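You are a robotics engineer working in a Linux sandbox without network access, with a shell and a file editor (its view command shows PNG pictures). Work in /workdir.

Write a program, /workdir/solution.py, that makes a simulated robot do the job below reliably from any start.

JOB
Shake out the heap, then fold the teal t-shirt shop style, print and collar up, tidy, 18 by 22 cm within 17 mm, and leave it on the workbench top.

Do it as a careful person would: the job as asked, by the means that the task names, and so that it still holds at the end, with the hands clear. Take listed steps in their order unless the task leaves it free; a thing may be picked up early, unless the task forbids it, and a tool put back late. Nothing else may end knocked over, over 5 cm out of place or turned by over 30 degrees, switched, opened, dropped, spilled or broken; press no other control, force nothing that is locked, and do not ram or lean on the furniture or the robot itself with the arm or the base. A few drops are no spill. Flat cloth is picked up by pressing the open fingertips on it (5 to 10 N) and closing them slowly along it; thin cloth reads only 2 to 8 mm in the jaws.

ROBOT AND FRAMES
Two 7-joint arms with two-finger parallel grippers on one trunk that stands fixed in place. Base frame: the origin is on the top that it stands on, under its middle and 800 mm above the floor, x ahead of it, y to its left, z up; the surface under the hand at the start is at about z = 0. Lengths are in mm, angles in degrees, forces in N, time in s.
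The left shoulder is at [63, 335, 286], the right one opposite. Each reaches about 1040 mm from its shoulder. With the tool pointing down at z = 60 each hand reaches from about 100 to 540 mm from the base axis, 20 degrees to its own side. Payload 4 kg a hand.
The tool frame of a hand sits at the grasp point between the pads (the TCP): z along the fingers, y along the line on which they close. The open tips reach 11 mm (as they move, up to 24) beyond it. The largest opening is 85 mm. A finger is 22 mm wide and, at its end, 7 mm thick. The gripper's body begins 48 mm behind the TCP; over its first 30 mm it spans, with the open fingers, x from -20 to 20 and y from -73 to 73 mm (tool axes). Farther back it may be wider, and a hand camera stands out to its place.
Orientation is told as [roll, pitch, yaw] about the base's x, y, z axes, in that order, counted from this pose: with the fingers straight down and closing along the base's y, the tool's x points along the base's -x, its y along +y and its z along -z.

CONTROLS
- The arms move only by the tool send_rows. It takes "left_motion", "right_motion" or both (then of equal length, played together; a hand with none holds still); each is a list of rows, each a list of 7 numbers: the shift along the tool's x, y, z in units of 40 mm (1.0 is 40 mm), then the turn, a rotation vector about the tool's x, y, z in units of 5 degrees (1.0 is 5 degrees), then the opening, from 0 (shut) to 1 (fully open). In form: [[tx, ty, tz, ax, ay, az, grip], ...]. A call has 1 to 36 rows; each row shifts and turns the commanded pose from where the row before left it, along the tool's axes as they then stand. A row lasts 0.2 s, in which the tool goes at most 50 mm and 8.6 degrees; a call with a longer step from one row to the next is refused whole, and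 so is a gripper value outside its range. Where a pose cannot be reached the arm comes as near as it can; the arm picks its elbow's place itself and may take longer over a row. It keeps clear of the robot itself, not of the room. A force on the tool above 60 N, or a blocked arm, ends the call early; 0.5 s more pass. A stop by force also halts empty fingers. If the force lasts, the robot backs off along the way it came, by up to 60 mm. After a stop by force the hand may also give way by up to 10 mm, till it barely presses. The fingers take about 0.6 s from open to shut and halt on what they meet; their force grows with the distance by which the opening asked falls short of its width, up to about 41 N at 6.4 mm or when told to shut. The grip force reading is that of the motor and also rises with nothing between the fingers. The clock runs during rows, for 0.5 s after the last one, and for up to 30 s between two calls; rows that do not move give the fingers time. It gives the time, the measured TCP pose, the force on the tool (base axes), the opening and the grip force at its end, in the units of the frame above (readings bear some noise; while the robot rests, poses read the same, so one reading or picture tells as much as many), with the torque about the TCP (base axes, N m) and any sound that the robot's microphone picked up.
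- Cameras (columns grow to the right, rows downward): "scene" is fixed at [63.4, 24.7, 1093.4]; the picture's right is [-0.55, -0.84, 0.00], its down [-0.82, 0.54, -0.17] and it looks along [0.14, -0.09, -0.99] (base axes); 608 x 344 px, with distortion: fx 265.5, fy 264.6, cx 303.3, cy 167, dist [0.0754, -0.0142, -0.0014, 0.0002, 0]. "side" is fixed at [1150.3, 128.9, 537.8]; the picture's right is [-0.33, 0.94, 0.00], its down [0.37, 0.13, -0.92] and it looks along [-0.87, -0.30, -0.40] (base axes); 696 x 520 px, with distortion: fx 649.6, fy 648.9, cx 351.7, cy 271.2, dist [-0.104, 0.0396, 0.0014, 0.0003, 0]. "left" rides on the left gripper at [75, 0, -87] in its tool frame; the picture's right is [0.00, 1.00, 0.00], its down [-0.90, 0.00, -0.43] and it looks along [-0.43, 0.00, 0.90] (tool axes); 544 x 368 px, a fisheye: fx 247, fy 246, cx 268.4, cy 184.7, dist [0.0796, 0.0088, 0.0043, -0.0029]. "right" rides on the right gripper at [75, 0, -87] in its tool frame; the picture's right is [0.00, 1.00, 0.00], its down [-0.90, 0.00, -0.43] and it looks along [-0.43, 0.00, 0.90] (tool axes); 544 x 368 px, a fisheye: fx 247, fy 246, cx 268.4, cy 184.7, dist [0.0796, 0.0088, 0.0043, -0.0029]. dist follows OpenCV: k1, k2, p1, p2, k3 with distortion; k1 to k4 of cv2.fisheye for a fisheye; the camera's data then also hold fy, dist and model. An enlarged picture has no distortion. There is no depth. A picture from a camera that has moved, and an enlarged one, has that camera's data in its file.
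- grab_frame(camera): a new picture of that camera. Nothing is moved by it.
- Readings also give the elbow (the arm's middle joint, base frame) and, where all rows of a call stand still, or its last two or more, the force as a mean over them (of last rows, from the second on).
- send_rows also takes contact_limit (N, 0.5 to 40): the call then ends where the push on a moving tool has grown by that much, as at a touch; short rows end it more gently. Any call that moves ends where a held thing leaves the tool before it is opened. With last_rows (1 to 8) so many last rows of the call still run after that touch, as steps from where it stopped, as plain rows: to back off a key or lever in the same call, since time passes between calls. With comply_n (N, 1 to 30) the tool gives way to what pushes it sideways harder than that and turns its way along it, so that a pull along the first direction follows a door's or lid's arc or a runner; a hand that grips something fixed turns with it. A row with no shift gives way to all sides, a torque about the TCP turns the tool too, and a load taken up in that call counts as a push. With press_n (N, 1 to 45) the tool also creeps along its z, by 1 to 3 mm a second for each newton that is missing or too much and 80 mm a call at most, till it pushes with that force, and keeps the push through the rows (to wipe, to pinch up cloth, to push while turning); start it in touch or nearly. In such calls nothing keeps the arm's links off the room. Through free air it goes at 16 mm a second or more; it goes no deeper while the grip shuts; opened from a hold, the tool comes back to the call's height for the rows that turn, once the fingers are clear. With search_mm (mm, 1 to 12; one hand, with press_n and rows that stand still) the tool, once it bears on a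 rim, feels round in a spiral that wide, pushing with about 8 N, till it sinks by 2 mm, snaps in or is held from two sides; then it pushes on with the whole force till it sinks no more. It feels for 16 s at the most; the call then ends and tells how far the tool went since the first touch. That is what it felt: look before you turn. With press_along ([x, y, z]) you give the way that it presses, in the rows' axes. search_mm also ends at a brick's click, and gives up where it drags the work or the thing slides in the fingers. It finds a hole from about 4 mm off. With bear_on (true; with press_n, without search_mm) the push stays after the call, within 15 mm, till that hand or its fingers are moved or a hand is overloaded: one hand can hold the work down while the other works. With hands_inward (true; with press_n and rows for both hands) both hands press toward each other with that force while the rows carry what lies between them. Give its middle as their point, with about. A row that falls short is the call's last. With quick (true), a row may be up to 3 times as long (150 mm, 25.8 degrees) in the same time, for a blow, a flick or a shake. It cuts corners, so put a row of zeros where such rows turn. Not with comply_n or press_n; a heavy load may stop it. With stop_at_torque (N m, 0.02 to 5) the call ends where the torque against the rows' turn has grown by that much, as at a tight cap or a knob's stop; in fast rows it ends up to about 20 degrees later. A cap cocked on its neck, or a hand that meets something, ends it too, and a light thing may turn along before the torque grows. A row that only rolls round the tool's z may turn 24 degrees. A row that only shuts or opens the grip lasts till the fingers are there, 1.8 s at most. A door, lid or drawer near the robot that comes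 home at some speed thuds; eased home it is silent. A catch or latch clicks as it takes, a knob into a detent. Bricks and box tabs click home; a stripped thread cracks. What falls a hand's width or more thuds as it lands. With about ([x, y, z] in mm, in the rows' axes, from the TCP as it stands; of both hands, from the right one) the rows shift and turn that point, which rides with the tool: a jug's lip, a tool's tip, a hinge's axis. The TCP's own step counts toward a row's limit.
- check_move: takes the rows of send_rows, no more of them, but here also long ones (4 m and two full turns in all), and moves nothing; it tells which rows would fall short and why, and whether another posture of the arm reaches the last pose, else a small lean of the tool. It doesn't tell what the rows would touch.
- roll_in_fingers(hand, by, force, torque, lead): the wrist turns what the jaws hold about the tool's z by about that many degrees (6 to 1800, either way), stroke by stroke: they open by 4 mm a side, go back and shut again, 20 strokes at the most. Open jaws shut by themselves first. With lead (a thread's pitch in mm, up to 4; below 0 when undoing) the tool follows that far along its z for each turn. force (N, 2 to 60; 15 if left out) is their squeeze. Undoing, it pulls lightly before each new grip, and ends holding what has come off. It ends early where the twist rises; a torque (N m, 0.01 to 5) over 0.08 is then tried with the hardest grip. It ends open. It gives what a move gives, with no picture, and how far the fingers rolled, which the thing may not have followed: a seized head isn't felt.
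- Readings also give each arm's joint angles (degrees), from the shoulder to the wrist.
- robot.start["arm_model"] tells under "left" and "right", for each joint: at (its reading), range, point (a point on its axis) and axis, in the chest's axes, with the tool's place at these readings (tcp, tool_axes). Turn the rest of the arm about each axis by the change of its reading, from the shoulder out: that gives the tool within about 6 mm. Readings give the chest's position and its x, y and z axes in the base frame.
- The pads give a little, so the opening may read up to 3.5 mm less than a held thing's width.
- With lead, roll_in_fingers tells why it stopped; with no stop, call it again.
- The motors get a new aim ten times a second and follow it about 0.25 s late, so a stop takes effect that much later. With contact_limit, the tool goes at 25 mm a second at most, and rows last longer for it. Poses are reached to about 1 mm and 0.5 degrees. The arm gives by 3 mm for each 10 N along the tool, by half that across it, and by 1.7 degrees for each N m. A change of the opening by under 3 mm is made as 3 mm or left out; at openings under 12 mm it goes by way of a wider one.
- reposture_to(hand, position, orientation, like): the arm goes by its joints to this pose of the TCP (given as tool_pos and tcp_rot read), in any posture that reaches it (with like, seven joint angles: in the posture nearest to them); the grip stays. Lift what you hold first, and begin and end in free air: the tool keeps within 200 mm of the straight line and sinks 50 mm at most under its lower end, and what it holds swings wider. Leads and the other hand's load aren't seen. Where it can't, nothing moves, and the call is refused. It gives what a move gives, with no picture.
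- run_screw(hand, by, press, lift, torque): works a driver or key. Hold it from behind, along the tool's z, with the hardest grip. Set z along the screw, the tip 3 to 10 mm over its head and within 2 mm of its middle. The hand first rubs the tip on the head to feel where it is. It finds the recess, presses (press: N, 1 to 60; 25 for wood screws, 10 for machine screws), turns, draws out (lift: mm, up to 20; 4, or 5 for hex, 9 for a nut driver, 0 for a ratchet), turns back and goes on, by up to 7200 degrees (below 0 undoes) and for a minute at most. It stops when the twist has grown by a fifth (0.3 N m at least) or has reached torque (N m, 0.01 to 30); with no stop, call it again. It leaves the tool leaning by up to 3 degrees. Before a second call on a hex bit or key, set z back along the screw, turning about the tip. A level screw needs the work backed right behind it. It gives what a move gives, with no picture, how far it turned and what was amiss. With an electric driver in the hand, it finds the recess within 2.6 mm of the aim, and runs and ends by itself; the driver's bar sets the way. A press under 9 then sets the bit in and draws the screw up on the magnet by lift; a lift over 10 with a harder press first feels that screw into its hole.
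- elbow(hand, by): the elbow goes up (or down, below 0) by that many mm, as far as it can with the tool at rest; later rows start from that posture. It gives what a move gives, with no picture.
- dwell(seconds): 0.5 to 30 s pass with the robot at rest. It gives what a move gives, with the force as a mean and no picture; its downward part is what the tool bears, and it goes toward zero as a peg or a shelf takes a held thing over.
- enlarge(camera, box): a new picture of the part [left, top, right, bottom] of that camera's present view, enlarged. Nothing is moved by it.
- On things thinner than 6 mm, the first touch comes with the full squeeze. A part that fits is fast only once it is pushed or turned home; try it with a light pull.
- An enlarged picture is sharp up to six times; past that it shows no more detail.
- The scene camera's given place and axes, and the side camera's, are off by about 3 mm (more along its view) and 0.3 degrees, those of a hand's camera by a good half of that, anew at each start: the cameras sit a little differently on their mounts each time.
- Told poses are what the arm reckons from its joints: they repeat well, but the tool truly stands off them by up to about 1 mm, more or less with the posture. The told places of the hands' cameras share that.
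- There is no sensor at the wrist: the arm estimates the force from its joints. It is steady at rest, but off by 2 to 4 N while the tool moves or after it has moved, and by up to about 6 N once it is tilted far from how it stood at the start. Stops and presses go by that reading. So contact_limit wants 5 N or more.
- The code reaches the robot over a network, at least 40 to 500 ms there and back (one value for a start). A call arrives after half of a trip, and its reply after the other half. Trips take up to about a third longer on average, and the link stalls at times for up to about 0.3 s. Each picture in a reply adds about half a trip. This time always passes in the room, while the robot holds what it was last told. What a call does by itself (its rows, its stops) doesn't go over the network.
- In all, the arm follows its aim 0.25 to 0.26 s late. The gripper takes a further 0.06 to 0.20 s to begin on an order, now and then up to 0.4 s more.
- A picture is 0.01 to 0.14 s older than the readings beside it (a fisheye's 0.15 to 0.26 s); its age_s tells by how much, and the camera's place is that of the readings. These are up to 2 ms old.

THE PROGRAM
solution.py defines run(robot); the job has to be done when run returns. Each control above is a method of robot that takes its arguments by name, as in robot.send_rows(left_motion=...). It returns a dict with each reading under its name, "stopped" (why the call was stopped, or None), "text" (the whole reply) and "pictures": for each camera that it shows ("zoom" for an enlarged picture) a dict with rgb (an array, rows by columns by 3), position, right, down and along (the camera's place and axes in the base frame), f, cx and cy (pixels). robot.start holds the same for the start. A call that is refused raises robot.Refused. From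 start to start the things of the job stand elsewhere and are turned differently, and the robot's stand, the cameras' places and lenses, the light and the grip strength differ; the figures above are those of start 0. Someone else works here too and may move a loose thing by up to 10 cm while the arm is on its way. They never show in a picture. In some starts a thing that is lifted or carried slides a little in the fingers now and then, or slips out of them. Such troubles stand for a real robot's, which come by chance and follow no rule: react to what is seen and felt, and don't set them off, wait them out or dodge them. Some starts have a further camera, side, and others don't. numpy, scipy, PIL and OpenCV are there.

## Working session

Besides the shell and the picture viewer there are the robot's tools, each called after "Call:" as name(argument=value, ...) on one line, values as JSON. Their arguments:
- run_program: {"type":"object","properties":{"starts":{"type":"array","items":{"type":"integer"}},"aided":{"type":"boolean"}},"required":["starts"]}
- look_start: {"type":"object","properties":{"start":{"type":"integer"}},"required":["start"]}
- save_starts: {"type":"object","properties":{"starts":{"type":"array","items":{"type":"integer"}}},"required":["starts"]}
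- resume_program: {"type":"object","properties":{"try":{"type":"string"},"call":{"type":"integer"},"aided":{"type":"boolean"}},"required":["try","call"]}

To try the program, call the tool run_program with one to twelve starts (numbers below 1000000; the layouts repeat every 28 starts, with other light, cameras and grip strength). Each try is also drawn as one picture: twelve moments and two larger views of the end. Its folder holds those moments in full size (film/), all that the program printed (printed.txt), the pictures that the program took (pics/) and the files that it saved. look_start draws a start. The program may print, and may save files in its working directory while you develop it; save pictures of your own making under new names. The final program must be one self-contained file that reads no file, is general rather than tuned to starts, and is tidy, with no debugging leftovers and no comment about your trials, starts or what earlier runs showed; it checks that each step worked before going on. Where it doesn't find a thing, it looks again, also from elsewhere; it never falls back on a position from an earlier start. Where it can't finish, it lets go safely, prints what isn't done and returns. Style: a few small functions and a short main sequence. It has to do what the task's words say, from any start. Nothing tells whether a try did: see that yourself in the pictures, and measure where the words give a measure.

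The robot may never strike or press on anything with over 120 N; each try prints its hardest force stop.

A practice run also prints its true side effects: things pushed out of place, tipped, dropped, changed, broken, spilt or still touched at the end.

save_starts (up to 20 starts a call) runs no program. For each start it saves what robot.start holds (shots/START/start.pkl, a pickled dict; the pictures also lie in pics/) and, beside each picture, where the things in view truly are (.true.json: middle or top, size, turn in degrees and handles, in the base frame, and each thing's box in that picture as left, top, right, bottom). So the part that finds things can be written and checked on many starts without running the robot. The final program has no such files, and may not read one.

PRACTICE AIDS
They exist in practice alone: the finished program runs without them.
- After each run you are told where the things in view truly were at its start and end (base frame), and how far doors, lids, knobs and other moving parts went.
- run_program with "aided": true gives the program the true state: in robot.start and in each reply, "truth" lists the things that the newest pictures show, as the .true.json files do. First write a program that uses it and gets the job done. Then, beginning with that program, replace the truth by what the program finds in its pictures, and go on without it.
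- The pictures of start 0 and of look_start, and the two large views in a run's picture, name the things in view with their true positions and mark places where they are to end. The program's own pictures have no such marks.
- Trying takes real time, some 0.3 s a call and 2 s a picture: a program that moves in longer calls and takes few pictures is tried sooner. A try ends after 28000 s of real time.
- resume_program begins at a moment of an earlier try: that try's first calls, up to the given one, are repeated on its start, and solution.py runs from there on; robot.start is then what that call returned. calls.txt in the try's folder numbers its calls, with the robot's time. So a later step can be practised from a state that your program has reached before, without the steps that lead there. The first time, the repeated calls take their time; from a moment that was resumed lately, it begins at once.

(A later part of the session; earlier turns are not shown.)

```bash
cd /workdir; cat dev/shirt.py dev/paths.py dev/main.py dev/x9.py dev/log.py
```

```text
# ---------------------------------------------------------------- the shirt

def both_sides(half):
    half = np.array(half, float)
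    return np.vstack([half, half[::-1] * [-1, 1]])


COLLAR, HEM, SIDE = 13.0, -418.0, 155.0
INSET, TIP_INSET = 26.0, 32.0    # how far inside an edge or a tip the cloth is held
OUTLINE = both_sides([(10, -3), (30, 0), (52, COLLAR), (62, 4), (143, -34), (200, -72), (249, -115),
                      (189, -187), (SIDE, -170), (SIDE, HEM)])
RIM = along(OUTLINE, 6)
BODY = RIM[np.where(RIM[:, 1] > -190, np.abs(RIM[:, 0]) < 120, True)]
HEM_END, SHOULDERS = RIM[RIM[:, 1] < -300], RIM[RIM[:, 1] > -60]
CUFF = RIM[(RIM[:, 0] > 150) & (RIM[:, 1] > -215)] - OUTLINE[6]
PRINT = np.mgrid[-56:57:4, -212:-95:4].reshape(2, -1).T
COVER = np.vstack([along(OUTLINE, 50), np.mgrid[-90:91:60, -360:-59:60].reshape(2, -1).T])


class Sight:
    """The shirt's silhouette on the bench. The scene camera counts only where no hand's camera sees."""

    def __init__(self, view, middle):
        self.grid = Grid(middle, 1020, 2)
        teal, seen, light = np.zeros((3, self.grid.count, self.grid.count), np.float32)
        for rgb, clear, close in view.layers(self.grid, 4):
            weight = clear * (1.0 if close else 0.01)
            teal, seen, light = teal + weight * bridge(is_teal(rgb), 5), seen + weight, light + weight * rgb[..., 0]
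        self.take(largest_part(bridge(teal > 0.6 * seen, 4)))
        if self.area:
            self.hidden = (seen[grow(self.mask, 4) & ~self.mask] == 0).mean()
            light /= seen + 1e-6
            self.printed = grow(self.mask, -2) & (light > 1.8 * np.median(light[self.mask]))

    def take(self, mask):
        self.mask, self.area = mask, mask.sum() * self.grid.cell ** 2
        self.depth = cv2.GaussianBlur(depth_in(mask), (0, 0), 1) * self.grid.cell
        if self.area:
            self.middle = self.grid.xy[mask].mean(0)
            self.rim = self.grid.xy[mask & ~grow(mask, -1)]
            self.hull = cv2.convexHull(self.rim.astype(np.float32))[:, 0].astype(float)

    def depth_at(self, xy):
        cells = self.grid.cells(xy).astype(np.float32).reshape(1, -1, 2)
        return cv2.remap(self.depth, cells, None, cv2.INTER_LINEAR, borderMode=cv2.BORDER_REPLICATE)[0]

    def print_area(self):
        return self.printed.sum() * self.grid.cell ** 2

    def print_offset(self, frame):
        """How far to the side the print lies in a frame."""
        return abs(np.percentile(within(frame, self.grid.xy[self.printed])[:, 0], [3, 97]).mean())

    def face_up(self, frame):
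        return self.grid.read(self.printed, place(frame, PRINT)).mean() > 0.1

    def fit(self, angles=range(0, 360, 4)):
        """The frame, at about one of some angles, in which most of the shirt's outline lies on the silhouette's edge."""
        fits = [least_squares(lambda f: self.depth_at(place(f, RIM)), frame, loss="arctan", f_scale=7,
                              jac=self.slopes, max_nfev=25) for frame in self.guesses(angles)]
        return min(fits, key=lambda fit: fit.cost).x

    def slopes(self, frame):
        steps = np.diag([1, 1, 0.3])
        return np.stack([(self.depth_at(place(frame + d, RIM)) - self.depth_at(place(frame - d, RIM)))
                         / (2 * d.sum()) for d in steps], -1)

    def guesses(self, angles):
        coarse = cv2.GaussianBlur(self.mask.astype(np.float32), (0, 0), 4)[::3, ::3]
        edges = 0.004 * coarse - cv2.Laplacian(coarse, -1)
        centre, found = np.array([0, HEM / 2]), []
        for angle in angles:
            turned = place(np.array([0.0, 0.0, angle]), np.vstack([OUTLINE, (0, 0)]) - centre)
            stencil = np.zeros((101, 101), np.float32)
            cv2.fillPoly(stencil, [np.rint(turned[:-1] / (3 * self.grid.cell) + 50).astype(np.int32)], 1)
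            _, score, _, cell = cv2.minMaxLoc(cv2.filter2D(edges, -1, stencil, borderType=cv2.BORDER_CONSTANT))
            found.append((score, *(self.grid.place(3 * np.array(cell)) + turned[-1]), angle))
        return np.array(sorted(found, reverse=True))[:8, 1:]

    def matches(self, frame, points):
        """The share of some outline points that lie on the silhouette's edge."""
        return (np.abs(self.depth_at(place(frame, points))) < 11).mean()

    def edge(self, frame, mark):
        """The place to pinch the rim near a mark (a point and the way outward there)."""
        point, outward = place(frame, mark[:1])[0], place(frame * (0, 0, 1), mark[1:])[0]
        offsets = self.rim - point
        score = offsets @ outward - (offsets @ across(outward)) ** 2 / 40 - 3 * over(norm(offsets) - 60)
        return self.rim[np.argmax(score)] - INSET * outward

    def bounds(self, frame, y=0, reach=np.inf):
        """The silhouette's lowest and highest x and y in a frame; if so wanted, of its part near some y."""
        rim = within(frame, self.rim)
        offsets = np.abs(rim[:, 1] - y)
        rim = rim[offsets <= offsets.min() + reach]
        return np.array([rim.min(0), rim.max(0)])

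    def squared(self, frame):
        """The frame, near a given one, along the sides of the silhouette's rectangle."""
        down, right = np.gradient(cv2.GaussianBlur(self.depth, (0, 0), 3))
        normals = (right + 1j * down)[np.abs(self.depth) < 3]
        angle = frame[2] + wrap(np.angle((normals ** 4).sum(), deg=True) / 4 - frame[2], 90)
        low, high = self.bounds(np.array([0, 0, angle]))
        return np.append(place(np.array([0, 0, angle]), [((low[0] + high[0]) / 2, high[1] - COLLAR)])[0], angle)

    def tip(self, point):
        """A place to pinch the tip of cloth at a point of the rim, and the way that the tip points."""
        near = self.grid.xy[self.mask & (norm(self.grid.xy - point) < 45)]
        outward = unit(point - near.mean(0))
        return point - TIP_INSET * outward, outward

    def tips(self):
        """Corners of the silhouette, each with how blunt it is."""
        cover = cv2.GaussianBlur(self.mask.astype(np.float32), (0, 0), 20 / self.grid.cell)
        corners, found = self.hull, []
        while len(corners):
            blunt = self.grid.read(cover, corners)
            found.append((corners[np.argmin(blunt)], blunt.min()))
            corners = corners[norm(corners - found[-1][0]) > 50]
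        return found

    def cuff_likeness(self, point):
        """The share of a sleeve's outline that lies on the silhouette's edge, with its cuff's tip near a point."""
        frames = np.mgrid[-8:9:4, -8:9:4, :360:4].reshape(3, -1).T + np.append(point, 0)
        return max((np.abs(self.grid.read(self.depth, place(frames, CUFF * (side, 1)))) < 7).mean(-1).max()
                   for side in (1, -1))

    def corners(self, frame, near, reach):
        """How to pinch the silhouette's corners near a point of a frame and near its mirror image, if both are there."""
        found = []
        for point in place(frame, near * np.array([(1, 1), (-1, 1)])):
            corner, blunt = min(self.tips(), key=lambda tip: norm(tip[0] - point) + 300 * tip[1])
            if norm(corner - point) > reach or blunt > 0.42:
                return None
            found.append(self.tip(corner))
        return found

    def ends(self):
        """The two points of the silhouette that lie farthest apart."""
        distance = norm(self.hull[:, None] - self.hull)
        return self.hull[list(np.unravel_index(np.argmax(distance), distance.shape))]


# ---------------------------------------------------------------- paths, in the cloth's frame

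WIDTH, LENGTH, TOLERANCE = 180.0, 220.0, 17.0
CREASE = 88.0    # where the sides are folded; the last fold widens the shirt a little
STRIP, HANG = 480.0, 540.0    # the shirt's length when it hangs from a tip, and the hand's height then
SIDE_BENDS, TOP_BEND = (17.0, 3.0), 18.0    # cloth that a fold's bend takes up
SLACK = 15.0    # how far a pinch moves before the cloth follows it
MIRROR = np.array([-1, 1])

# Marks: places on the outline, each with the way outward there.
SLEEVE = np.array([(245, -112), (1, 0)])
HEM_CORNER = np.array([(SIDE, HEM), (0.71, -0.71)])
HEM_SIDE = np.array([(SIDE, HEM + 20), (1, 0)])
SHOULDER = np.array([(80, -4), (0.42, 0.91)])


def grips_at(*marks):
    return np.array([point - TIP_INSET * outward for point, outward in marks])


def laying(grips, shape):
    """Both hands' paths from where the cloth hangs from two grips to where it lies drawn out."""
    onward = across(unit(grips[0] - grips[1]))
    onward *= np.sign((grips[0] - shape.mean(0)) @ onward)
    length = grips[0] @ onward - (shape @ onward).min()
    behind = np.array([length + 30, length - 20, 0.72 * length, 0.48 * length, 0.24 * length, 0])
    return at(grips[:, None] - behind[:, None] * onward, np.maximum(behind, 10))


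def turning(start, end, aside=0, twist=0):
    """Both hands' paths between two pairs of places, as if they held a bar, and the bar's turn up to the end.

    On a detour the bar swerves aside and twists.
    """
    share = np.linspace(0, 1, 6)[1:, None]
    bulge = np.sin(np.pi * share)
    first, last = (pair[0][..., None, :] - pair[1][..., None, :] for pair in (start, end))
    turns = wrap(heading(last) - heading(first)) * share[:, 0] + twist * bulge[:, 0]
    span = (1 - share) * norm(first[..., :2])[..., None] + share * norm(last[..., :2])[..., None]
    half = at(span * toward(heading(first) + turns), 0) / 2
    begin, finish = ((pair[0] + pair[1])[..., None, :] / 2 for pair in (start, end))
    middle = begin + share * (finish - begin) + at(aside * bulge * across(unit((finish - begin)[..., :2])), 0)
    return (middle + half)[..., :-1, :], (middle - half)[..., :-1, :], turns


def arc(start, end, landing, pull=0):
    """A fold's path from a pinch to its landing. A pull first draws the whole shirt outward, away from the landing."""
    outward, angles = unit(np.subtract(start, end)), np.linspace(0.5, np.pi, 7)
    pulled, end = start + (pull and pull + SLACK) * outward, end + pull * outward
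    share = (1 - np.cos(angles)) / 2
    heights = 0.42 * norm(end - pulled) * np.sin(angles) + landing * share
    return np.vstack([at(start, 0), at(pulled, 14), at(pulled + share[:, None] * (end - pulled), heights)])


def side_fold(grips, creases, pull=0):
    """The paths that fold a side over, held at its sleeve and near its hem. The creases are the fold's x there."""
    return [arc((x, y), (2 * crease - x + np.sign(crease) * bend, y), landing, pull)
            for (x, y), crease, bend, landing in zip(grips, creases, SIDE_BENDS, (16, 12))]


def plain_side_fold(side, pull=0):
    return side_fold(np.array([(188, -112), (SIDE - INSET, HEM + 25)]) * (side, 1), [side * CREASE] * 2, pull)


def top_fold(grips):
    """The paths that fold the collar's end down onto the hem, and draw it taut as it lands."""
    paths = np.array([arc((x, y), (x, 2 * (COLLAR - LENGTH) - y - TOP_BEND), 22) for x, y in grips])
    paths[:, -1, 1] -= SLACK
    return paths


PLAIN_TOP_FOLD = top_fold([(66, -27), (-66, -27)])
HEM_GRIPS = grips_at(HEM_CORNER, HEM_CORNER * MIRROR)

# The room that the shirt takes: laid down by two far corners, flat, and with its sides folded.
SPREAD = np.vstack([along(both_sides([(235, 0), (190, -260), (90, -310)]), 50),
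                    np.mgrid[-150:151:75, -225:-74:75].reshape(2, -1).T])
FLAT = np.clip(np.vstack([COVER, along(OUTLINE[8:12], 25)]), (-210, HEM), 210)
BAND = along(both_sides([(CREASE, COLLAR), (CREASE, HEM - 30)]), 60)


# ---------------------------------------------------------------- the job

def lies_ready(worker, sight, frame):
    """Whether the shirt lies flat on its print, in a place where it can be folded."""
    low, high = sight.bounds(frame)
    note(f"body {sight.matches(frame, BODY):.2f} low {low.round()} high {high.round()}")
    return (sight.matches(frame, BODY) > 0.85 and min(-low[0], high[0]) > SLEEVES and not sight.face_up(frame)
            and worker.best_fold(frame, next_folds(worker.planner, sight, frame, 0))[0] < 3 * LIMIT)


def tips_to_lift(sight, frame):
    """The silhouette's tips, each with a cost. Plain corners of the shirt come first."""
    known = sight.matches(frame, RIM) > 0.36 and sight.area > 65000
    for point, blunt in sight.tips():
        near = RIM[norm(RIM - within(frame, point)) < 90]
        yield point, blunt - (known and len(near) > 10 and sight.matches(frame, near))


def open_further(worker, sight, frame, head):
    """One step toward a flat shirt: by the hem, else by the cuffs or the ends, else by one tip.

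    Gives where that one tip ends; given back as head, it is taken for the shirt's own left cuff.
    """
    face_up = sight.face_up(frame)
    hem = sight.area > 85000 and sight.matches(frame, HEM_END) > 0.65 and sight.corners(frame, HEM_CORNER[0], 55)
    cuffs = sight.area > 70000 and sight.matches(frame, SHOULDERS) > 0.52 and sight.corners(frame, SLEEVE[0], 110)
    if hem and not (face_up and sight.matches(frame, BODY) > 0.8) and worker.lay_by_hem(hem):
        return None
    if cuffs and worker.spread(cuffs[::-1] if face_up else cuffs):
        return None
    if head is not None and norm(np.subtract(*sight.ends())) > 330:
        if worker.spread([sight.tip(end) for end in sorted(sight.ends(), key=lambda end: -norm(end - head))]):
            return None
    return worker.shake_out(sight, list(tips_to_lift(sight, frame)))


def flatten(worker, sight):
    """Shakes the shirt out until it lies flat on its print."""
    head = None
    for _ in range(ROUNDS):
        frame = sight.fit()
        note(f"area {sight.area} share {sight.matches(frame, RIM):.2f} print {sight.print_area()} folding -", sight, frame)
        if lies_ready(worker, sight, frame):
            return sight, frame
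        if worker.arms.reading["time_s"] > DEADLINE:
            break
        try:
            head = open_further(worker, sight, frame, head)
        except Trouble as trouble:
            print("Starting a step over:", str(trouble)[:80])
            worker.put_down()
        sight = worker.look()
    raise Unfinished("the shirt does not lie flat")


def find_again(worker, frame):
    """Looks at the shirt during the folds. Gives its frame, near a given one, and how many folds it shows."""
    sight = worker.look()
    width, length = np.ptp(sight.bounds(frame), axis=0)
    made = 3 if length < 330 else 2 if width < 250 else 1 if width < 375 else 0
    frame = sight.squared(frame) if made > 1 else sight.fit(frame[2] + np.arange(-16, 17, 4))
    low, high = sight.bounds(frame)
    note(f"rect {(high - low).round()} made {made} low {low.round()} high {high.round()} fill {sight.area / (high - low).prod():.2f} print {sight.print_area()} frame {frame.round()}", sight, frame)
    return sight, frame, made


def is_tidy(sight, frame, made):
    """Whether the shirt has the shape that it should have after so many folds."""
    low, high = sight.bounds(frame)
    (width, length), fill = high - low, sight.area / (high - low).prod()
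    if made < 2:
        return sight.matches(frame, BODY) > 0.5 and (made == 0 or abs(min(-low[0], high[0]) - CREASE) < 28)
    if made == 2:
        return abs(width - WIDTH) < TOLERANCE + 5 and length > 400 and fill > 0.85
    note(f"offset {sight.print_area() and sight.print_offset(frame):.0f}")
    return (max(abs(width - WIDTH), abs(length - LENGTH)) < TOLERANCE - 3 and fill > 0.84
            and sight.print_area() > 2500 and sight.print_offset(frame) < 22)


def next_folds(planner, sight, frame, made):
    """Ways to make the next fold, each with a cost: one side onto the back, the other, the collar's end onto the hem."""
    def grips(*marks):
        return within(frame, [sight.edge(frame, mark) for mark in marks])

    if made == 2:
        return [(0, top_fold(grips(SHOULDER, SHOULDER * MIRROR) - (0, 4)))]
    if made == 1:
        side = np.sign(sight.bounds(frame)[:, 0].sum())
        edges = np.array([sight.bounds(frame, y, 30)[int(side < 0), 0] for y in (-110, -370)])
        choices = [(0, side, edges + side * (2 * CREASE + 2), 0)]
    else:
        choices = [(planner.finishing(frame, side, pull), side, [side * CREASE] * 2, pull) for side in (1, -1) for pull in (0, 50, 80, 110)]
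    folds = []
    for cost, side, creases, pull in choices:
        sleeve, hem = grips(SLEEVE * (side, 1), HEM_SIDE * (side, 1))
        folds += [(cost + 1.5 * inward + upward, side_fold([sleeve - (side * inward, 0), hem + (0, upward)], creases, pull))
                  for inward in np.arange(0, 1 + over(abs(sleeve[0]) - 170), 20) for upward in (0, 25, 50)]
    return folds


def fold_up(worker, sight, frame):
    """Folds the flat shirt, checking each fold. Gives the last look at it and whether it came out right."""
    made = 0
    for _ in range(6):
        try:
            worker.fold(worker.best_fold(frame, next_folds(worker.planner, sight, frame, made))[1])
        except Trouble as trouble:
            print("Starting a fold over:", str(trouble)[:80])
            worker.put_down()
        sight, frame, made = find_again(worker, frame)
        if not is_tidy(sight, frame, made) and STRICT:
            break
        if made == 3:
            print("Folded to %.0f by %.0f mm." % tuple(np.ptp(sight.bounds(frame), axis=0)), is_tidy(sight, frame, made))
            return sight, True
    return sight, False


def run(robot):
    robot = instrument(robot)
    worker = Worker(robot)
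    try:
        sight = worker.survey()
        for _ in range(ATTEMPTS):
            sight, done = fold_up(worker, *flatten(worker, sight))
            note("end", robot.grab_frame(camera="side") and None) if "side" in robot.start["pictures"] else 0
            if done:
                return
        raise Unfinished("the folds did not come out tidy")
    except (Trouble, Unfinished) as trouble:
        print("Not done:", str(trouble)[:80])
        worker.put_down()


ROUNDS, ATTEMPTS, DEADLINE, SLEEVES, STRICT = 12, 4, 1e9, 170, 1
def variant(robot):
    global DEADLINE
    DEADLINE = 620


import pickle, time
LOG = None
class Logged:
    def __init__(s, robot):
        s.r = robot; s.start = robot.start; s.Refused = robot.Refused; s.t0 = time.time(); s.n = 0; s.k = 0; s.truth = None; s.t = 0
        s.f = open('log.pkl', 'wb'); pickle.dump(('start', {}, dict(robot.start)), s.f); s.txt = open('log.txt', 'w')
    def say(s, *a): print(*a, file=s.txt, flush=True)
    def __getattr__(s, name):
        def call(**kw):
            try:
                r = getattr(s.r, name)(**kw)
            except s.Refused as e:
                s.say('REFUSED', name, kw.get('hand'), np.round(kw.get('position', 0)), e); raise
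            s.n += 1; s.t = r.get('time_s') or s.t
            pickle.dump((name, kw, dict(r)), s.f); s.f.flush()
            line = f"#{s.n} {name} t={r.get('time_s')} real={time.time()-s.t0:.0f} " + ' '.join(f'{k}={len(v) if "motion" in k else np.round(v).astype(int).tolist() if isinstance(v, list) else v}' for k, v in kw.items() if k != 'orientation')
            if r.get('stopped'): line += f" STOP={r['stopped'][:100]}"
            for h in ('left', 'right'):
                if h + '_tool_pos' in r and (h + '_motion' in kw or kw.get('hand') == h):
                    line += f"\n     {h[0]} p={r[h+'_tool_pos']} r={[round(x) for x in r[h+'_tcp_rot']]} F={r[h+'_force']} w={r[h+'_gripper_width']} g={r[h+'_grip_force']} q={[round(x) for x in r[h+'_joint angles']]}"
            extra = [l for l in r.get('text', '').split('\n') if not l.startswith(('left_', 'right_', 'chest', 'time_s', 'stopped in')) and 'joints allow' not in l]
            if extra and name not in ('grab_frame', 'enlarge'): line += '\n     ' + ' | '.join(extra)[:300]
            for t in r.get('truth', []):
                if 'shirt' in t['name']: s.truth = t
            s.say(line)
            return r
        return call
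def note(text, sight=None, frame=None):
    if LOG is None: return
    LOG.say(f'NOTE #{LOG.n} t={LOG.t}', text)
    if sight is not None:
        LOG.k += 1
        if LOG.truth:
            t = LOG.truth; c = np.array(t['corners'])[:, :2]
            LOG.say(f"TRUTH open={t.get('lies_open')} top={t['top_z']} size={norm(c - np.roll(c, 1, 0)).round()[:2]}", {k: v for k, v in t.items() if k not in ('name', 'box', 'corners', 'lies_open', 'top_z')})
        pickle.dump((text, sight.view.pictures, sight.grid.origin + 510, frame, LOG.truth, LOG.n), open(f'sight{LOG.k:02d}.pkl', 'wb'))
def snap(worker, hand, rad=90):
    p = LOG.start['pictures'].get('side') or SIDE_CAM.setdefault('p', None) or SIDE_CAM.__setitem__('p', LOG.grab_frame(camera='side')['pictures']['side']) or SIDE_CAM['p']
    P = worker.arms.now(hand)[:3] - UP * (rad - 90); (u, v), r = project(p, P), p['f'] * rad / ((P - p['position']) @ p['along']); H, W = p['rgb'].shape[:2]
    if r < u < W - r and r < v < H - r:
        LOG.enlarge(camera='side', box=[float(x) for x in (max(0, u - 1.3 * r), v - r, min(W, u + 1.3 * r), v + r)])
SIDE_CAM = {}
def instrument(robot):
    global LOG
    LOG = Logged(robot)
    init = Sight.__init__
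    def keep(s, view, middle): init(s, view, middle); s.view = view
    Sight.__init__ = keep
    def logged(cls, name):
        f = getattr(cls, name)
        def g(*a, **k):
            t = time.process_time(); r = f(*a, **k); LOG.say('PLAN', name, str(r).replace('\n', ' ')[:60], f'{time.process_time() - t:.1f}s'); return r
        setattr(cls, name, g)
    np.set_printoptions(precision=0, suppress=True)
    for n in ('strip', 'fold_places'): logged(Planner, n)
    if 'variant' in globals(): variant(robot)
    return LOG
IDS = {0: (549, -244), 1: (169, -573), 2: (123, -67), 3: (582, -325), 4: (496, -242), 5: (586, -296), 6: (77, 850), 7: (511, -254), 8: (39, 843), 9: (47, 808), 10: (481, -174), 11: (519, -224), 12: (614, -310), 13: (580, -326), 14: (164, -96), 15: (419, -230), 16: (368, 545), 17: (46, 836), 18: (528, -258), 19: (513, -303), 20: (586, -309), 21: (52, 805), 22: (488, -166), 23: (423, -245), 24: (408, -227), 25: (64, 812), 26: (531, -237), 27: (441, -222)}
def start_id(robot):
    c = [t for t in robot.start['truth'] if 'shirt' in t['name']][0]['centre'][:2]
    return min(IDS, key=lambda s: norm(np.subtract(IDS[s], c)))
```

```bash
cd /workdir; cat dev/plan.py
```

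```text
# ---------------------------------------------------------------- choosing places

LIMIT = 380    # the highest cost of a step that is still tried
PULLS = (1, 0), (1, 90), (-1, 90)
DETOURS = list(itertools.product((0, -70, 70), (0, -60, 60)))
POST = np.array([-35.0, 0.0])    # the mast, seen from above, where it passes the wrists
LEANS = np.mgrid[-30:61:15, 0:29:14].reshape(2, -1).T    # outward, and with the wrist to the arm's own side
SIDE_LEANS = np.linspace(-35, 35, len(LEANS))[:, None]    # of a pinch, in which both fingertips touch the bench


def other(hand):
    return HANDS[1 - HANDS.index(hand)]


def keep_off(distance, least):
    return 20 * over(least - 15 - distance) + 7 * over(least - distance) + 0.5 * over(least + 50 - distance)


def lean_cost(lean, height):
    return lean * np.where(height < 100, 0.6, 0.2) + 5 * over(lean - 32 - height / 4)


def clash(a, b):
    """The cost of two arms' nearness. Each is given by its camera and its joints."""
    (camera_a, arm_a), (camera_b, arm_b) = ((links[..., :2, :], links[..., 1:, :]) for links in (a, b))
    return keep_off(np.minimum.reduce([apart(arm_a, arm_b), apart(camera_a, arm_b) + 48, apart(camera_b, arm_a) + 48,
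                                       apart(camera_a, camera_b) + 55]), 125)


class Planner:
    """Costs, roughly in mm of shortfall, of places for the hands and the cloth.

    Rough costs see the arms from above; they pick the few places for which the arms' links are worked out.
    """

    def __init__(self, arms, bench):
        self.arms, self.bench, self.sites = arms, bench, None
        self.foot = {h: np.array([at(shoulder, 0), shoulder]) for h, shoulder in arms.shoulder.items()}
        radius, height, lean = np.meshgrid(np.arange(5, 1500, 10), np.arange(0, 640, 20), np.arange(-35, 71, 5),
                                           indexing="ij")
        shoulder, ahead = arms.shoulder["left"], np.array([1.0, 0.0])
        strain = arm_links(shoulder, at(shoulder[:2] + radius[..., None] * ahead, height), lean[..., None] * ahead)[1]
        self.table = (3 * strain + lean_cost(np.abs(lean), height)).min(-1)

    def extent(self, hand, tips):
        """How far out the arm reaches, seen from above: near its base the wrist lies beyond the fingers."""
        offset = (tips - self.arms.shoulder[hand])[..., :2]
        return self.arms.shoulder[hand][:2] + unit(offset) * np.maximum(norm(offset), 275)[..., None]

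    def tight(self, hand, tips):
        """The cost of places for the fingers: near things on the bench, the robot's feet or the bench's rim."""
        room, free, inland = (self.bench.read(name, tips) for name in ("room", "free", "inland"))
        low = (3 * over(48 - np.where(tips[..., 2] <= 10, room, free)) + 0.7 * over(80 - free) + 0.2 * over(60 - inland)
               + keep_off(norm(tips[..., :2]), 115))
        share = np.clip((140 - tips[..., 2]) / 80, 0, 1)
        return (share * low + (1 - share) * 4 * over(40 - inland)
                + keep_off(norm((tips - self.arms.shoulder[hand])[..., :2]), 150)
                + 8 * over(np.abs(self.arms.bearing(hand, tips)) - 135))

    def effort(self, hand, tips):
        """The rough cost of places for one hand."""
        shoulder, extent = self.arms.shoulder[hand], self.extent(hand, tips)
        radius = np.minimum(norm((tips - shoulder)[..., :2]), 1490)
        mast, base = (gap(post, shoulder, extent) for post in (POST, self.arms.shoulder[other(hand)]))
        return (self.table[(radius / 10).astype(int), np.rint(tips[..., 2] / 20).astype(int)] + self.tight(hand, tips)
                + keep_off(mast, 110) + keep_off(base, 135) + 4 * over(-50 - self.bench.read("aloft", extent)))

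    def crowding(self, left, right):
        """The rough cost of the arms' nearness to each other."""
        a, b = (self.arms.shoulder[h][:2] for h in HANDS)
        left, right = self.extent("left", left), self.extent("right", right)

        def parted(p, q, start, end):
            return ((p - start) * across(end - start)).sum(-1) * ((q - start) * across(end - start)).sum(-1) < 0

        distance = np.minimum(gap(left, b, right), gap(right, a, left))
        return 7 * over(140 - np.where(parted(a, left, b, right) & parted(b, right, a, left), -distance, distance))

    def posture(self, hand, p, yawed=True):
        """An arm's camera and joints at poses, and the cost of these. Their yaws may be left open."""
        tips, leans, foot = p[..., :3], p[..., 4:6], self.foot[other(hand)]
        links, strain = arm_links(self.arms.shoulder[hand], tips, leans)
        cost = (4 * strain + 15 * over(strain - 20) + lean_cost(norm(leans), tips[..., 2]) + self.tight(hand, tips)
                + keep_off(apart(links, MAST), 105) + keep_off(apart(links, foot), 125)
                + 4 * over(-90 - self.bench.read("aloft", links[..., 1, :])))
        low, high = self.arms.yaw_range(hand, links, leans)
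        links = np.concatenate([links[..., :1, :] - at(yawed * 80 * toward(p[..., None, 3]), 0), links], -2)
        if yawed:
            twist, knuckles = np.maximum(low - p[..., 3], p[..., 3] - high), 65 * toward(p[..., 3] + 90)
            free = np.minimum(*(self.bench.read("free", tips[..., :2] + side * knuckles) for side in (1, -1)))
            cost += 0.15 * over(twist + 60) + np.where(tips[..., 2] == 0, 8, 2) * over(twist)
            cost += np.where(tips[..., 2] < 40, 4 * over(25 - free) + 0.5 * over(50 - free), 0)
            cost += sum(3 * over(90 - apart(links[..., :2, :], post)) for post in (MAST, *self.foot.values()))
        return links, cost

    def square_yaw(self, hand, path, beside):
        """The yaw that closes along a path: with the camera away from the other hand, if the last joint allows."""
        yaw, away = (heading(p[..., i, :] - path[..., 1, :])[..., None] for p, i in ((path, -1), (beside, 1)))
        yaw, middles = away + wrap(yaw + 90 - away, 180), self.arms.bearing(hand, path) + 180
        yaw += 180 * (np.abs(wrap(yaw - middles)).max(-1, keepdims=True) > 145)
        return middles[..., :1] + wrap(yaw - middles[..., :1])

    def leaning(self, paths, square=False):
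        """The costs along a path for each hand, and the poses in which the hands keep clear of each other.

        A square pinch at a path's start closes along the path, so the hand can only lean to the side there.
        """
        options, each = [], np.arange(paths[0].size // 3)
        for hand, path, beside in zip(HANDS, paths, paths[::-1]):
            shoulder = self.arms.shoulder[hand]
            outward = unit((path - shoulder)[..., None, :2])
            leans = LEANS[:, :1] * outward - np.sign(shoulder[1]) * LEANS[:, 1:] * across(outward)
            yaw = self.square_yaw(hand, path, beside) if square else np.zeros(1)
            if square:
                leans[..., 0, :, :] = SIDE_LEANS * toward(yaw)
            poses = pose(path[..., None, :], yaw[..., None], leans).reshape(len(each), -1, 7)
            options.append((poses, *self.posture(hand, poses, square)))
        poses, links, costs = zip(*options)
        picks = [cost.argmin(1) for cost in costs]
        for i in (0, 1, 0):
            fixed = each, picks[1 - i]
            total = costs[i] + costs[1 - i][fixed][:, None] + clash(links[i], links[1 - i][fixed][:, None])
            picks[i] = total.argmin(1)
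        return total.min(1).reshape(paths[0].shape[:-1]), [p[each, pick] for p, pick in zip(poses, picks)]

    def paths(self, left, right, rough=False, square=False):
        """The cost of one path for each hand: its worst point, and a little of the rest."""
        if rough:
            cost = 0.5 * (self.effort("left", left) + self.effort("right", right)) + 0.1 * self.crowding(left, right)
        else:
            cost = self.leaning((left, right), square)[0]
        return cost.max(-1) + 0.3 * cost.mean(-1)

    def folding(self, frames, paths, rough=False):
        """The costs of a fold's two paths in a frame: with the left hand on the first, and on the second."""
        paths = [place(frames, path[[0, 1, 3, 5, 6, -1]]) for path in paths]
        costs = np.array([self.paths(*order, rough, square=True) for order in (paths, paths[::-1])])
        return costs + 4 * over(costs - LIMIT) + 3 * over(40 - self.bench.read("free", sum(paths)[..., 1, :] / 2))

    def finishing(self, frames, side, pull, rough=False):
        """The cost of what is left once the shirt has been pulled to one side and that side has been folded."""
        frames = at(place(frames, [(side * pull, 0)])[..., 0, :], frames[..., 2])
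        return (0.3 * pull + self.cramped(place(frames, BAND), 30)
                + sum(self.folding(frames, fold, rough).min(0) for fold in (plain_side_fold(-side), PLAIN_TOP_FOLD)))

    def cramped(self, points, margin=15):
        """The cost of cloth that lies at some points: worst against the robot or a thing, milder over the bench's rim."""
        posts = np.min([norm(points - post[:2]) for post in (MAST[0], *self.arms.shoulder.values())], 0)
        short = over(margin - self.bench.read("room", points))
        return (2 * short.max(-1) + 5 * short.mean(-1) + 10 * over(72 - posts.min(-1))
                + 10 * over(-self.bench.read("free", points).min(-1)))

    def places(self, shape, cost, margin=15, count=300):
        """Good frames for cloth of some shape, several at each angle, with their costs."""
        spots = self.bench.spots(0, 4)
        spots, found = spots[norm(spots - (250, 0)) < 800], []
        for angle in np.arange(-180, 180, 7.5):
            cramped = self.cramped(place(at(spots, angle), shape), margin)
            free = np.argsort(cramped)[:(cramped < 2 * cramped.min() + 700).sum()]
            frames = at(spots[free], angle)
            rough = cramped[free] + cost(frames, True)
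            found += [(rough[i] + 15 * rank, *frames[i]) for rank, i in enumerate(np.argsort(rough)[:20])]
        frames = np.array(sorted(found))[:count, 1:]
        return frames, self.cramped(place(frames, shape), margin) + cost(frames, False)

    def fold_places(self):
        """The frames in which the flat shirt can best be folded, with their costs."""
        def cost(frames, rough):
            return np.min([self.folding(frames, plain_side_fold(side, pull), rough).min(0)
                           + self.finishing(frames, side, pull, rough) for side, pull in PULLS[:1 if rough else None]], 0)

        if self.sites is None:
            frames, costs = self.places(FLAT, cost, count=220)
            self.sites = frames[np.argsort(costs)[:90]]
        return self.sites, self.cramped(place(self.sites, FLAT)) + cost(self.sites, False)

    def leads(self, held, ends, detours=DETOURS):
        """The best ways to carry the cloth from two places to two ends: each hand's path, the turn, and what it costs."""
        options, costs = [], []
        for aside, twist in detours:
            left, right, turns = turning(at(held, 200), ends, aside, twist)
            brushing = 3 * over(30 - self.bench.read("free", np.linspace(left, right, 5))).max((0, -1))
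            options.append((left, right, turns, brushing + 0.2 * abs(aside) + 0.3 * abs(twist) + 0.15 * np.abs(turns[..., -1])))
            costs.append(options[-1][-1] + self.paths(left, right, rough=True))
        best = np.argmin(costs, 0)
        return [np.array(part)[(best, *np.indices(best.shape))] for part in zip(*options)]

    def lay(self, frames, paths, held=None, rough=False):
        """The cost of taking cloth that is held at two places to two paths in a frame, and along them."""
        ways, carrying = [place(frames, path[[0, 2, 4, 5]]) for path in paths], 0
        if held is not None:
            *leads, _, carrying = self.leads(held, [way[..., 0, :] for way in ways], DETOURS[:1 if rough else None])
            ways = [np.concatenate(parts, -2) for parts in zip(leads, ways)]
        return self.paths(*ways, rough) + carrying + 0.05 * self.crowding(*ways).max(-1)

    def sleeve_hand(self):
        """The hand that had best hold the shirt's own left side."""
        frames, costs = self.fold_places()
        left, right = ((costs + self.lay(frames, laying(HEM_GRIPS[::step], COVER))).min() for step in (-1, 1))
        note(f"sleeve hand {left:.0f} {right:.0f} best place {frames[0].round()} {costs[0]:.0f}")
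        return "left" if left < right else "right"

    def strip(self, hand, start, head_hand):
        """Where one hand hangs and shakes the shirt, and the frame in which it then draws it out."""
        def cost(frames, rough):
            ends = {h: place(frames, [(0, 0 if h == head_hand else 30 - STRIP, 0)]) for h in HANDS}
            drawing = self.effort(hand, place(frames, [(0, -STRIP, 300), (0, -STRIP / 2, 160), (0, 0, 0)])).max(-1)
            return (self.paths(*ends.values(), rough) + drawing + 0.1 * self.crowding(*ends.values())[..., 0]
                    + 0.05 * norm(ends[other(head_hand)][..., 0, :2] - start))

        frames, costs = self.places([(0, y) for y in np.linspace(-STRIP, -60, 6)], cost, 110)
        frame = frames[np.argmin(costs)]
        tail, behind = place(frame, [(0, -STRIP), (0, -STRIP - 80)])
        spots = self.bench.spots(0)
        ways = np.concatenate([np.linspace(end, spots, 7, axis=1)[:, 1:] for end in (start, tail)], 1)
        costs = (self.effort(hand, at(spots, HANG)) + self.effort(hand, at(ways, 300)).max(-1)
                 + self.cramped(ways, 100) + 0.1 * norm(spots - start) + 0.3 * norm(spots - behind))
        return spots[np.argmin(costs)], frame

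    def grip(self, hand, way, outward, turns=0, beside=None, square=False):
        """A way of poses with its yaws, and its first lean, chosen for a pinch. The other hand's way may lie beside it."""
        swivel, lean = (grid.ravel() for grid in np.meshgrid(np.arange(-90, 91, 10), np.arange(-35, 36, 3.5)))
        middle = self.arms.bearing(hand, way[0]) + 180
        yaw = middle + wrap(heading(outward) + np.array([[90], [-90]]) + swivel - middle)
        ways = pose(way[:, :3], yaw[..., None] + turns, way[:, 4:6])
        ways[..., 0, 4:6] = lean[:, None] * toward(yaw)
        links, costs = self.posture(hand, ways)
        if beside is not None:
            costs += clash(links, self.posture(other(hand), beside)[0])
        costs -= costs.min((0, 1))
        cost = costs[..., 0] + costs[..., 1:].max(-1, initial=0) + 0.8 * np.abs(swivel) + square * 8 * over(np.abs(swivel) - 15)
        note(f"grip {hand} cost {cost.min():.0f} swivel {swivel[np.argmin(cost) % len(swivel)]} lean {lean[np.argmin(cost) % len(lean)]}")
        return ways[np.unravel_index(np.argmin(cost), cost.shape)]

    def ways(self, paths, outwards, turns=0, square=False):
        """The poses of both hands along paths that begin with a pinch."""
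        ways = self.leaning(paths, square)[1]
        for i in (0, 1, 0):
            ways[i] = self.grip(HANDS[i], ways[i], outwards[i], turns, ways[1 - i], square)
        return dict(zip(HANDS, ways))

    def viewpoints(self, target, turn):
        """Poses from which the hands' cameras see a place, for the hands that can get there."""
        offsets = np.vstack([r * toward(np.arange(turn, turn + 360, 20)) for r in (100, 170, 240, 310, 380)])
        tips = np.vstack([at(target + offsets, z) for z in (330, 380, 430)])
        leans = unit(target - tips[:, :2]) * np.degrees(np.arctan(norm(target - tips[:, :2]) / tips[:, 2]))[:, None]
        plain = 0.5 * (430 - tips[:, 2]) + 2 * over(norm(leans) - 22) + 0.3 * over(-self.bench.read("room", tips) - 60)
        costs = {}
        for hand in HANDS:
            shoulder = self.arms.shoulder[hand]
            links, strain = arm_links(shoulder, tips, leans)
            wrists = links[:, 1]
            clear = np.minimum(gap(POST, shoulder, wrists), gap(POST, wrists, tips))
            costs[hand] = (plain + 10 * strain + 5 * over(185 - clear) + 0.02 * norm((tips - shoulder)[:, :2])
                           + 5 * over(230 - gap(self.arms.shoulder[other(hand)], wrists, tips))
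                           + 4 * over(-80 - self.bench.read("aloft", wrists)))
        both = (costs["left"][:, None] + costs["right"] + 4 * self.crowding(tips[:, None], tips)
                + 3 * over(280 - norm(tips[:, None, :2] - tips[:, :2])))
        picks = dict(zip(HANDS, np.unravel_index(np.argmin(both), both.shape)))
        if both.min() > 260:
            hand = min(HANDS, key=lambda h: costs[h].min())
            picks = {hand: np.argmin(costs[hand])}
        poses = {}
        for hand, i in picks.items():
            middle = self.arms.bearing(hand, tips[i]) + 180
            twist = wrap(heading(leans[i]) + 180 - middle)
            poses[hand] = pose(tips[i], middle + (twist if abs(twist) < 150 else wrap(twist, 180)), leans[i], OPEN)
        return poses

    def parking(self, hand, busy):
        """A resting pose clear of the places that the other hand goes to."""
        shoulder = self.arms.shoulder[hand]
        spots = at(shoulder[:2] + 330 * toward(np.sign(shoulder[1]) * np.arange(-50, 101, 10)), 330)[:, None]
        apart = np.minimum(gap(spots, self.arms.shoulder[other(hand)], busy), gap(busy, shoulder, spots)).min(-1)
        costs = (3 * over(280 - apart) + 0.4 * over(-self.bench.read("room", spots[:, 0]))
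                 + 0.05 * norm(spots[:, 0] - self.arms.now(hand)[:3]))
        spot = spots[np.argmin(costs), 0]
        return self.arms.reach(hand, spot, self.arms.bearing(hand, spot) + 180)
```

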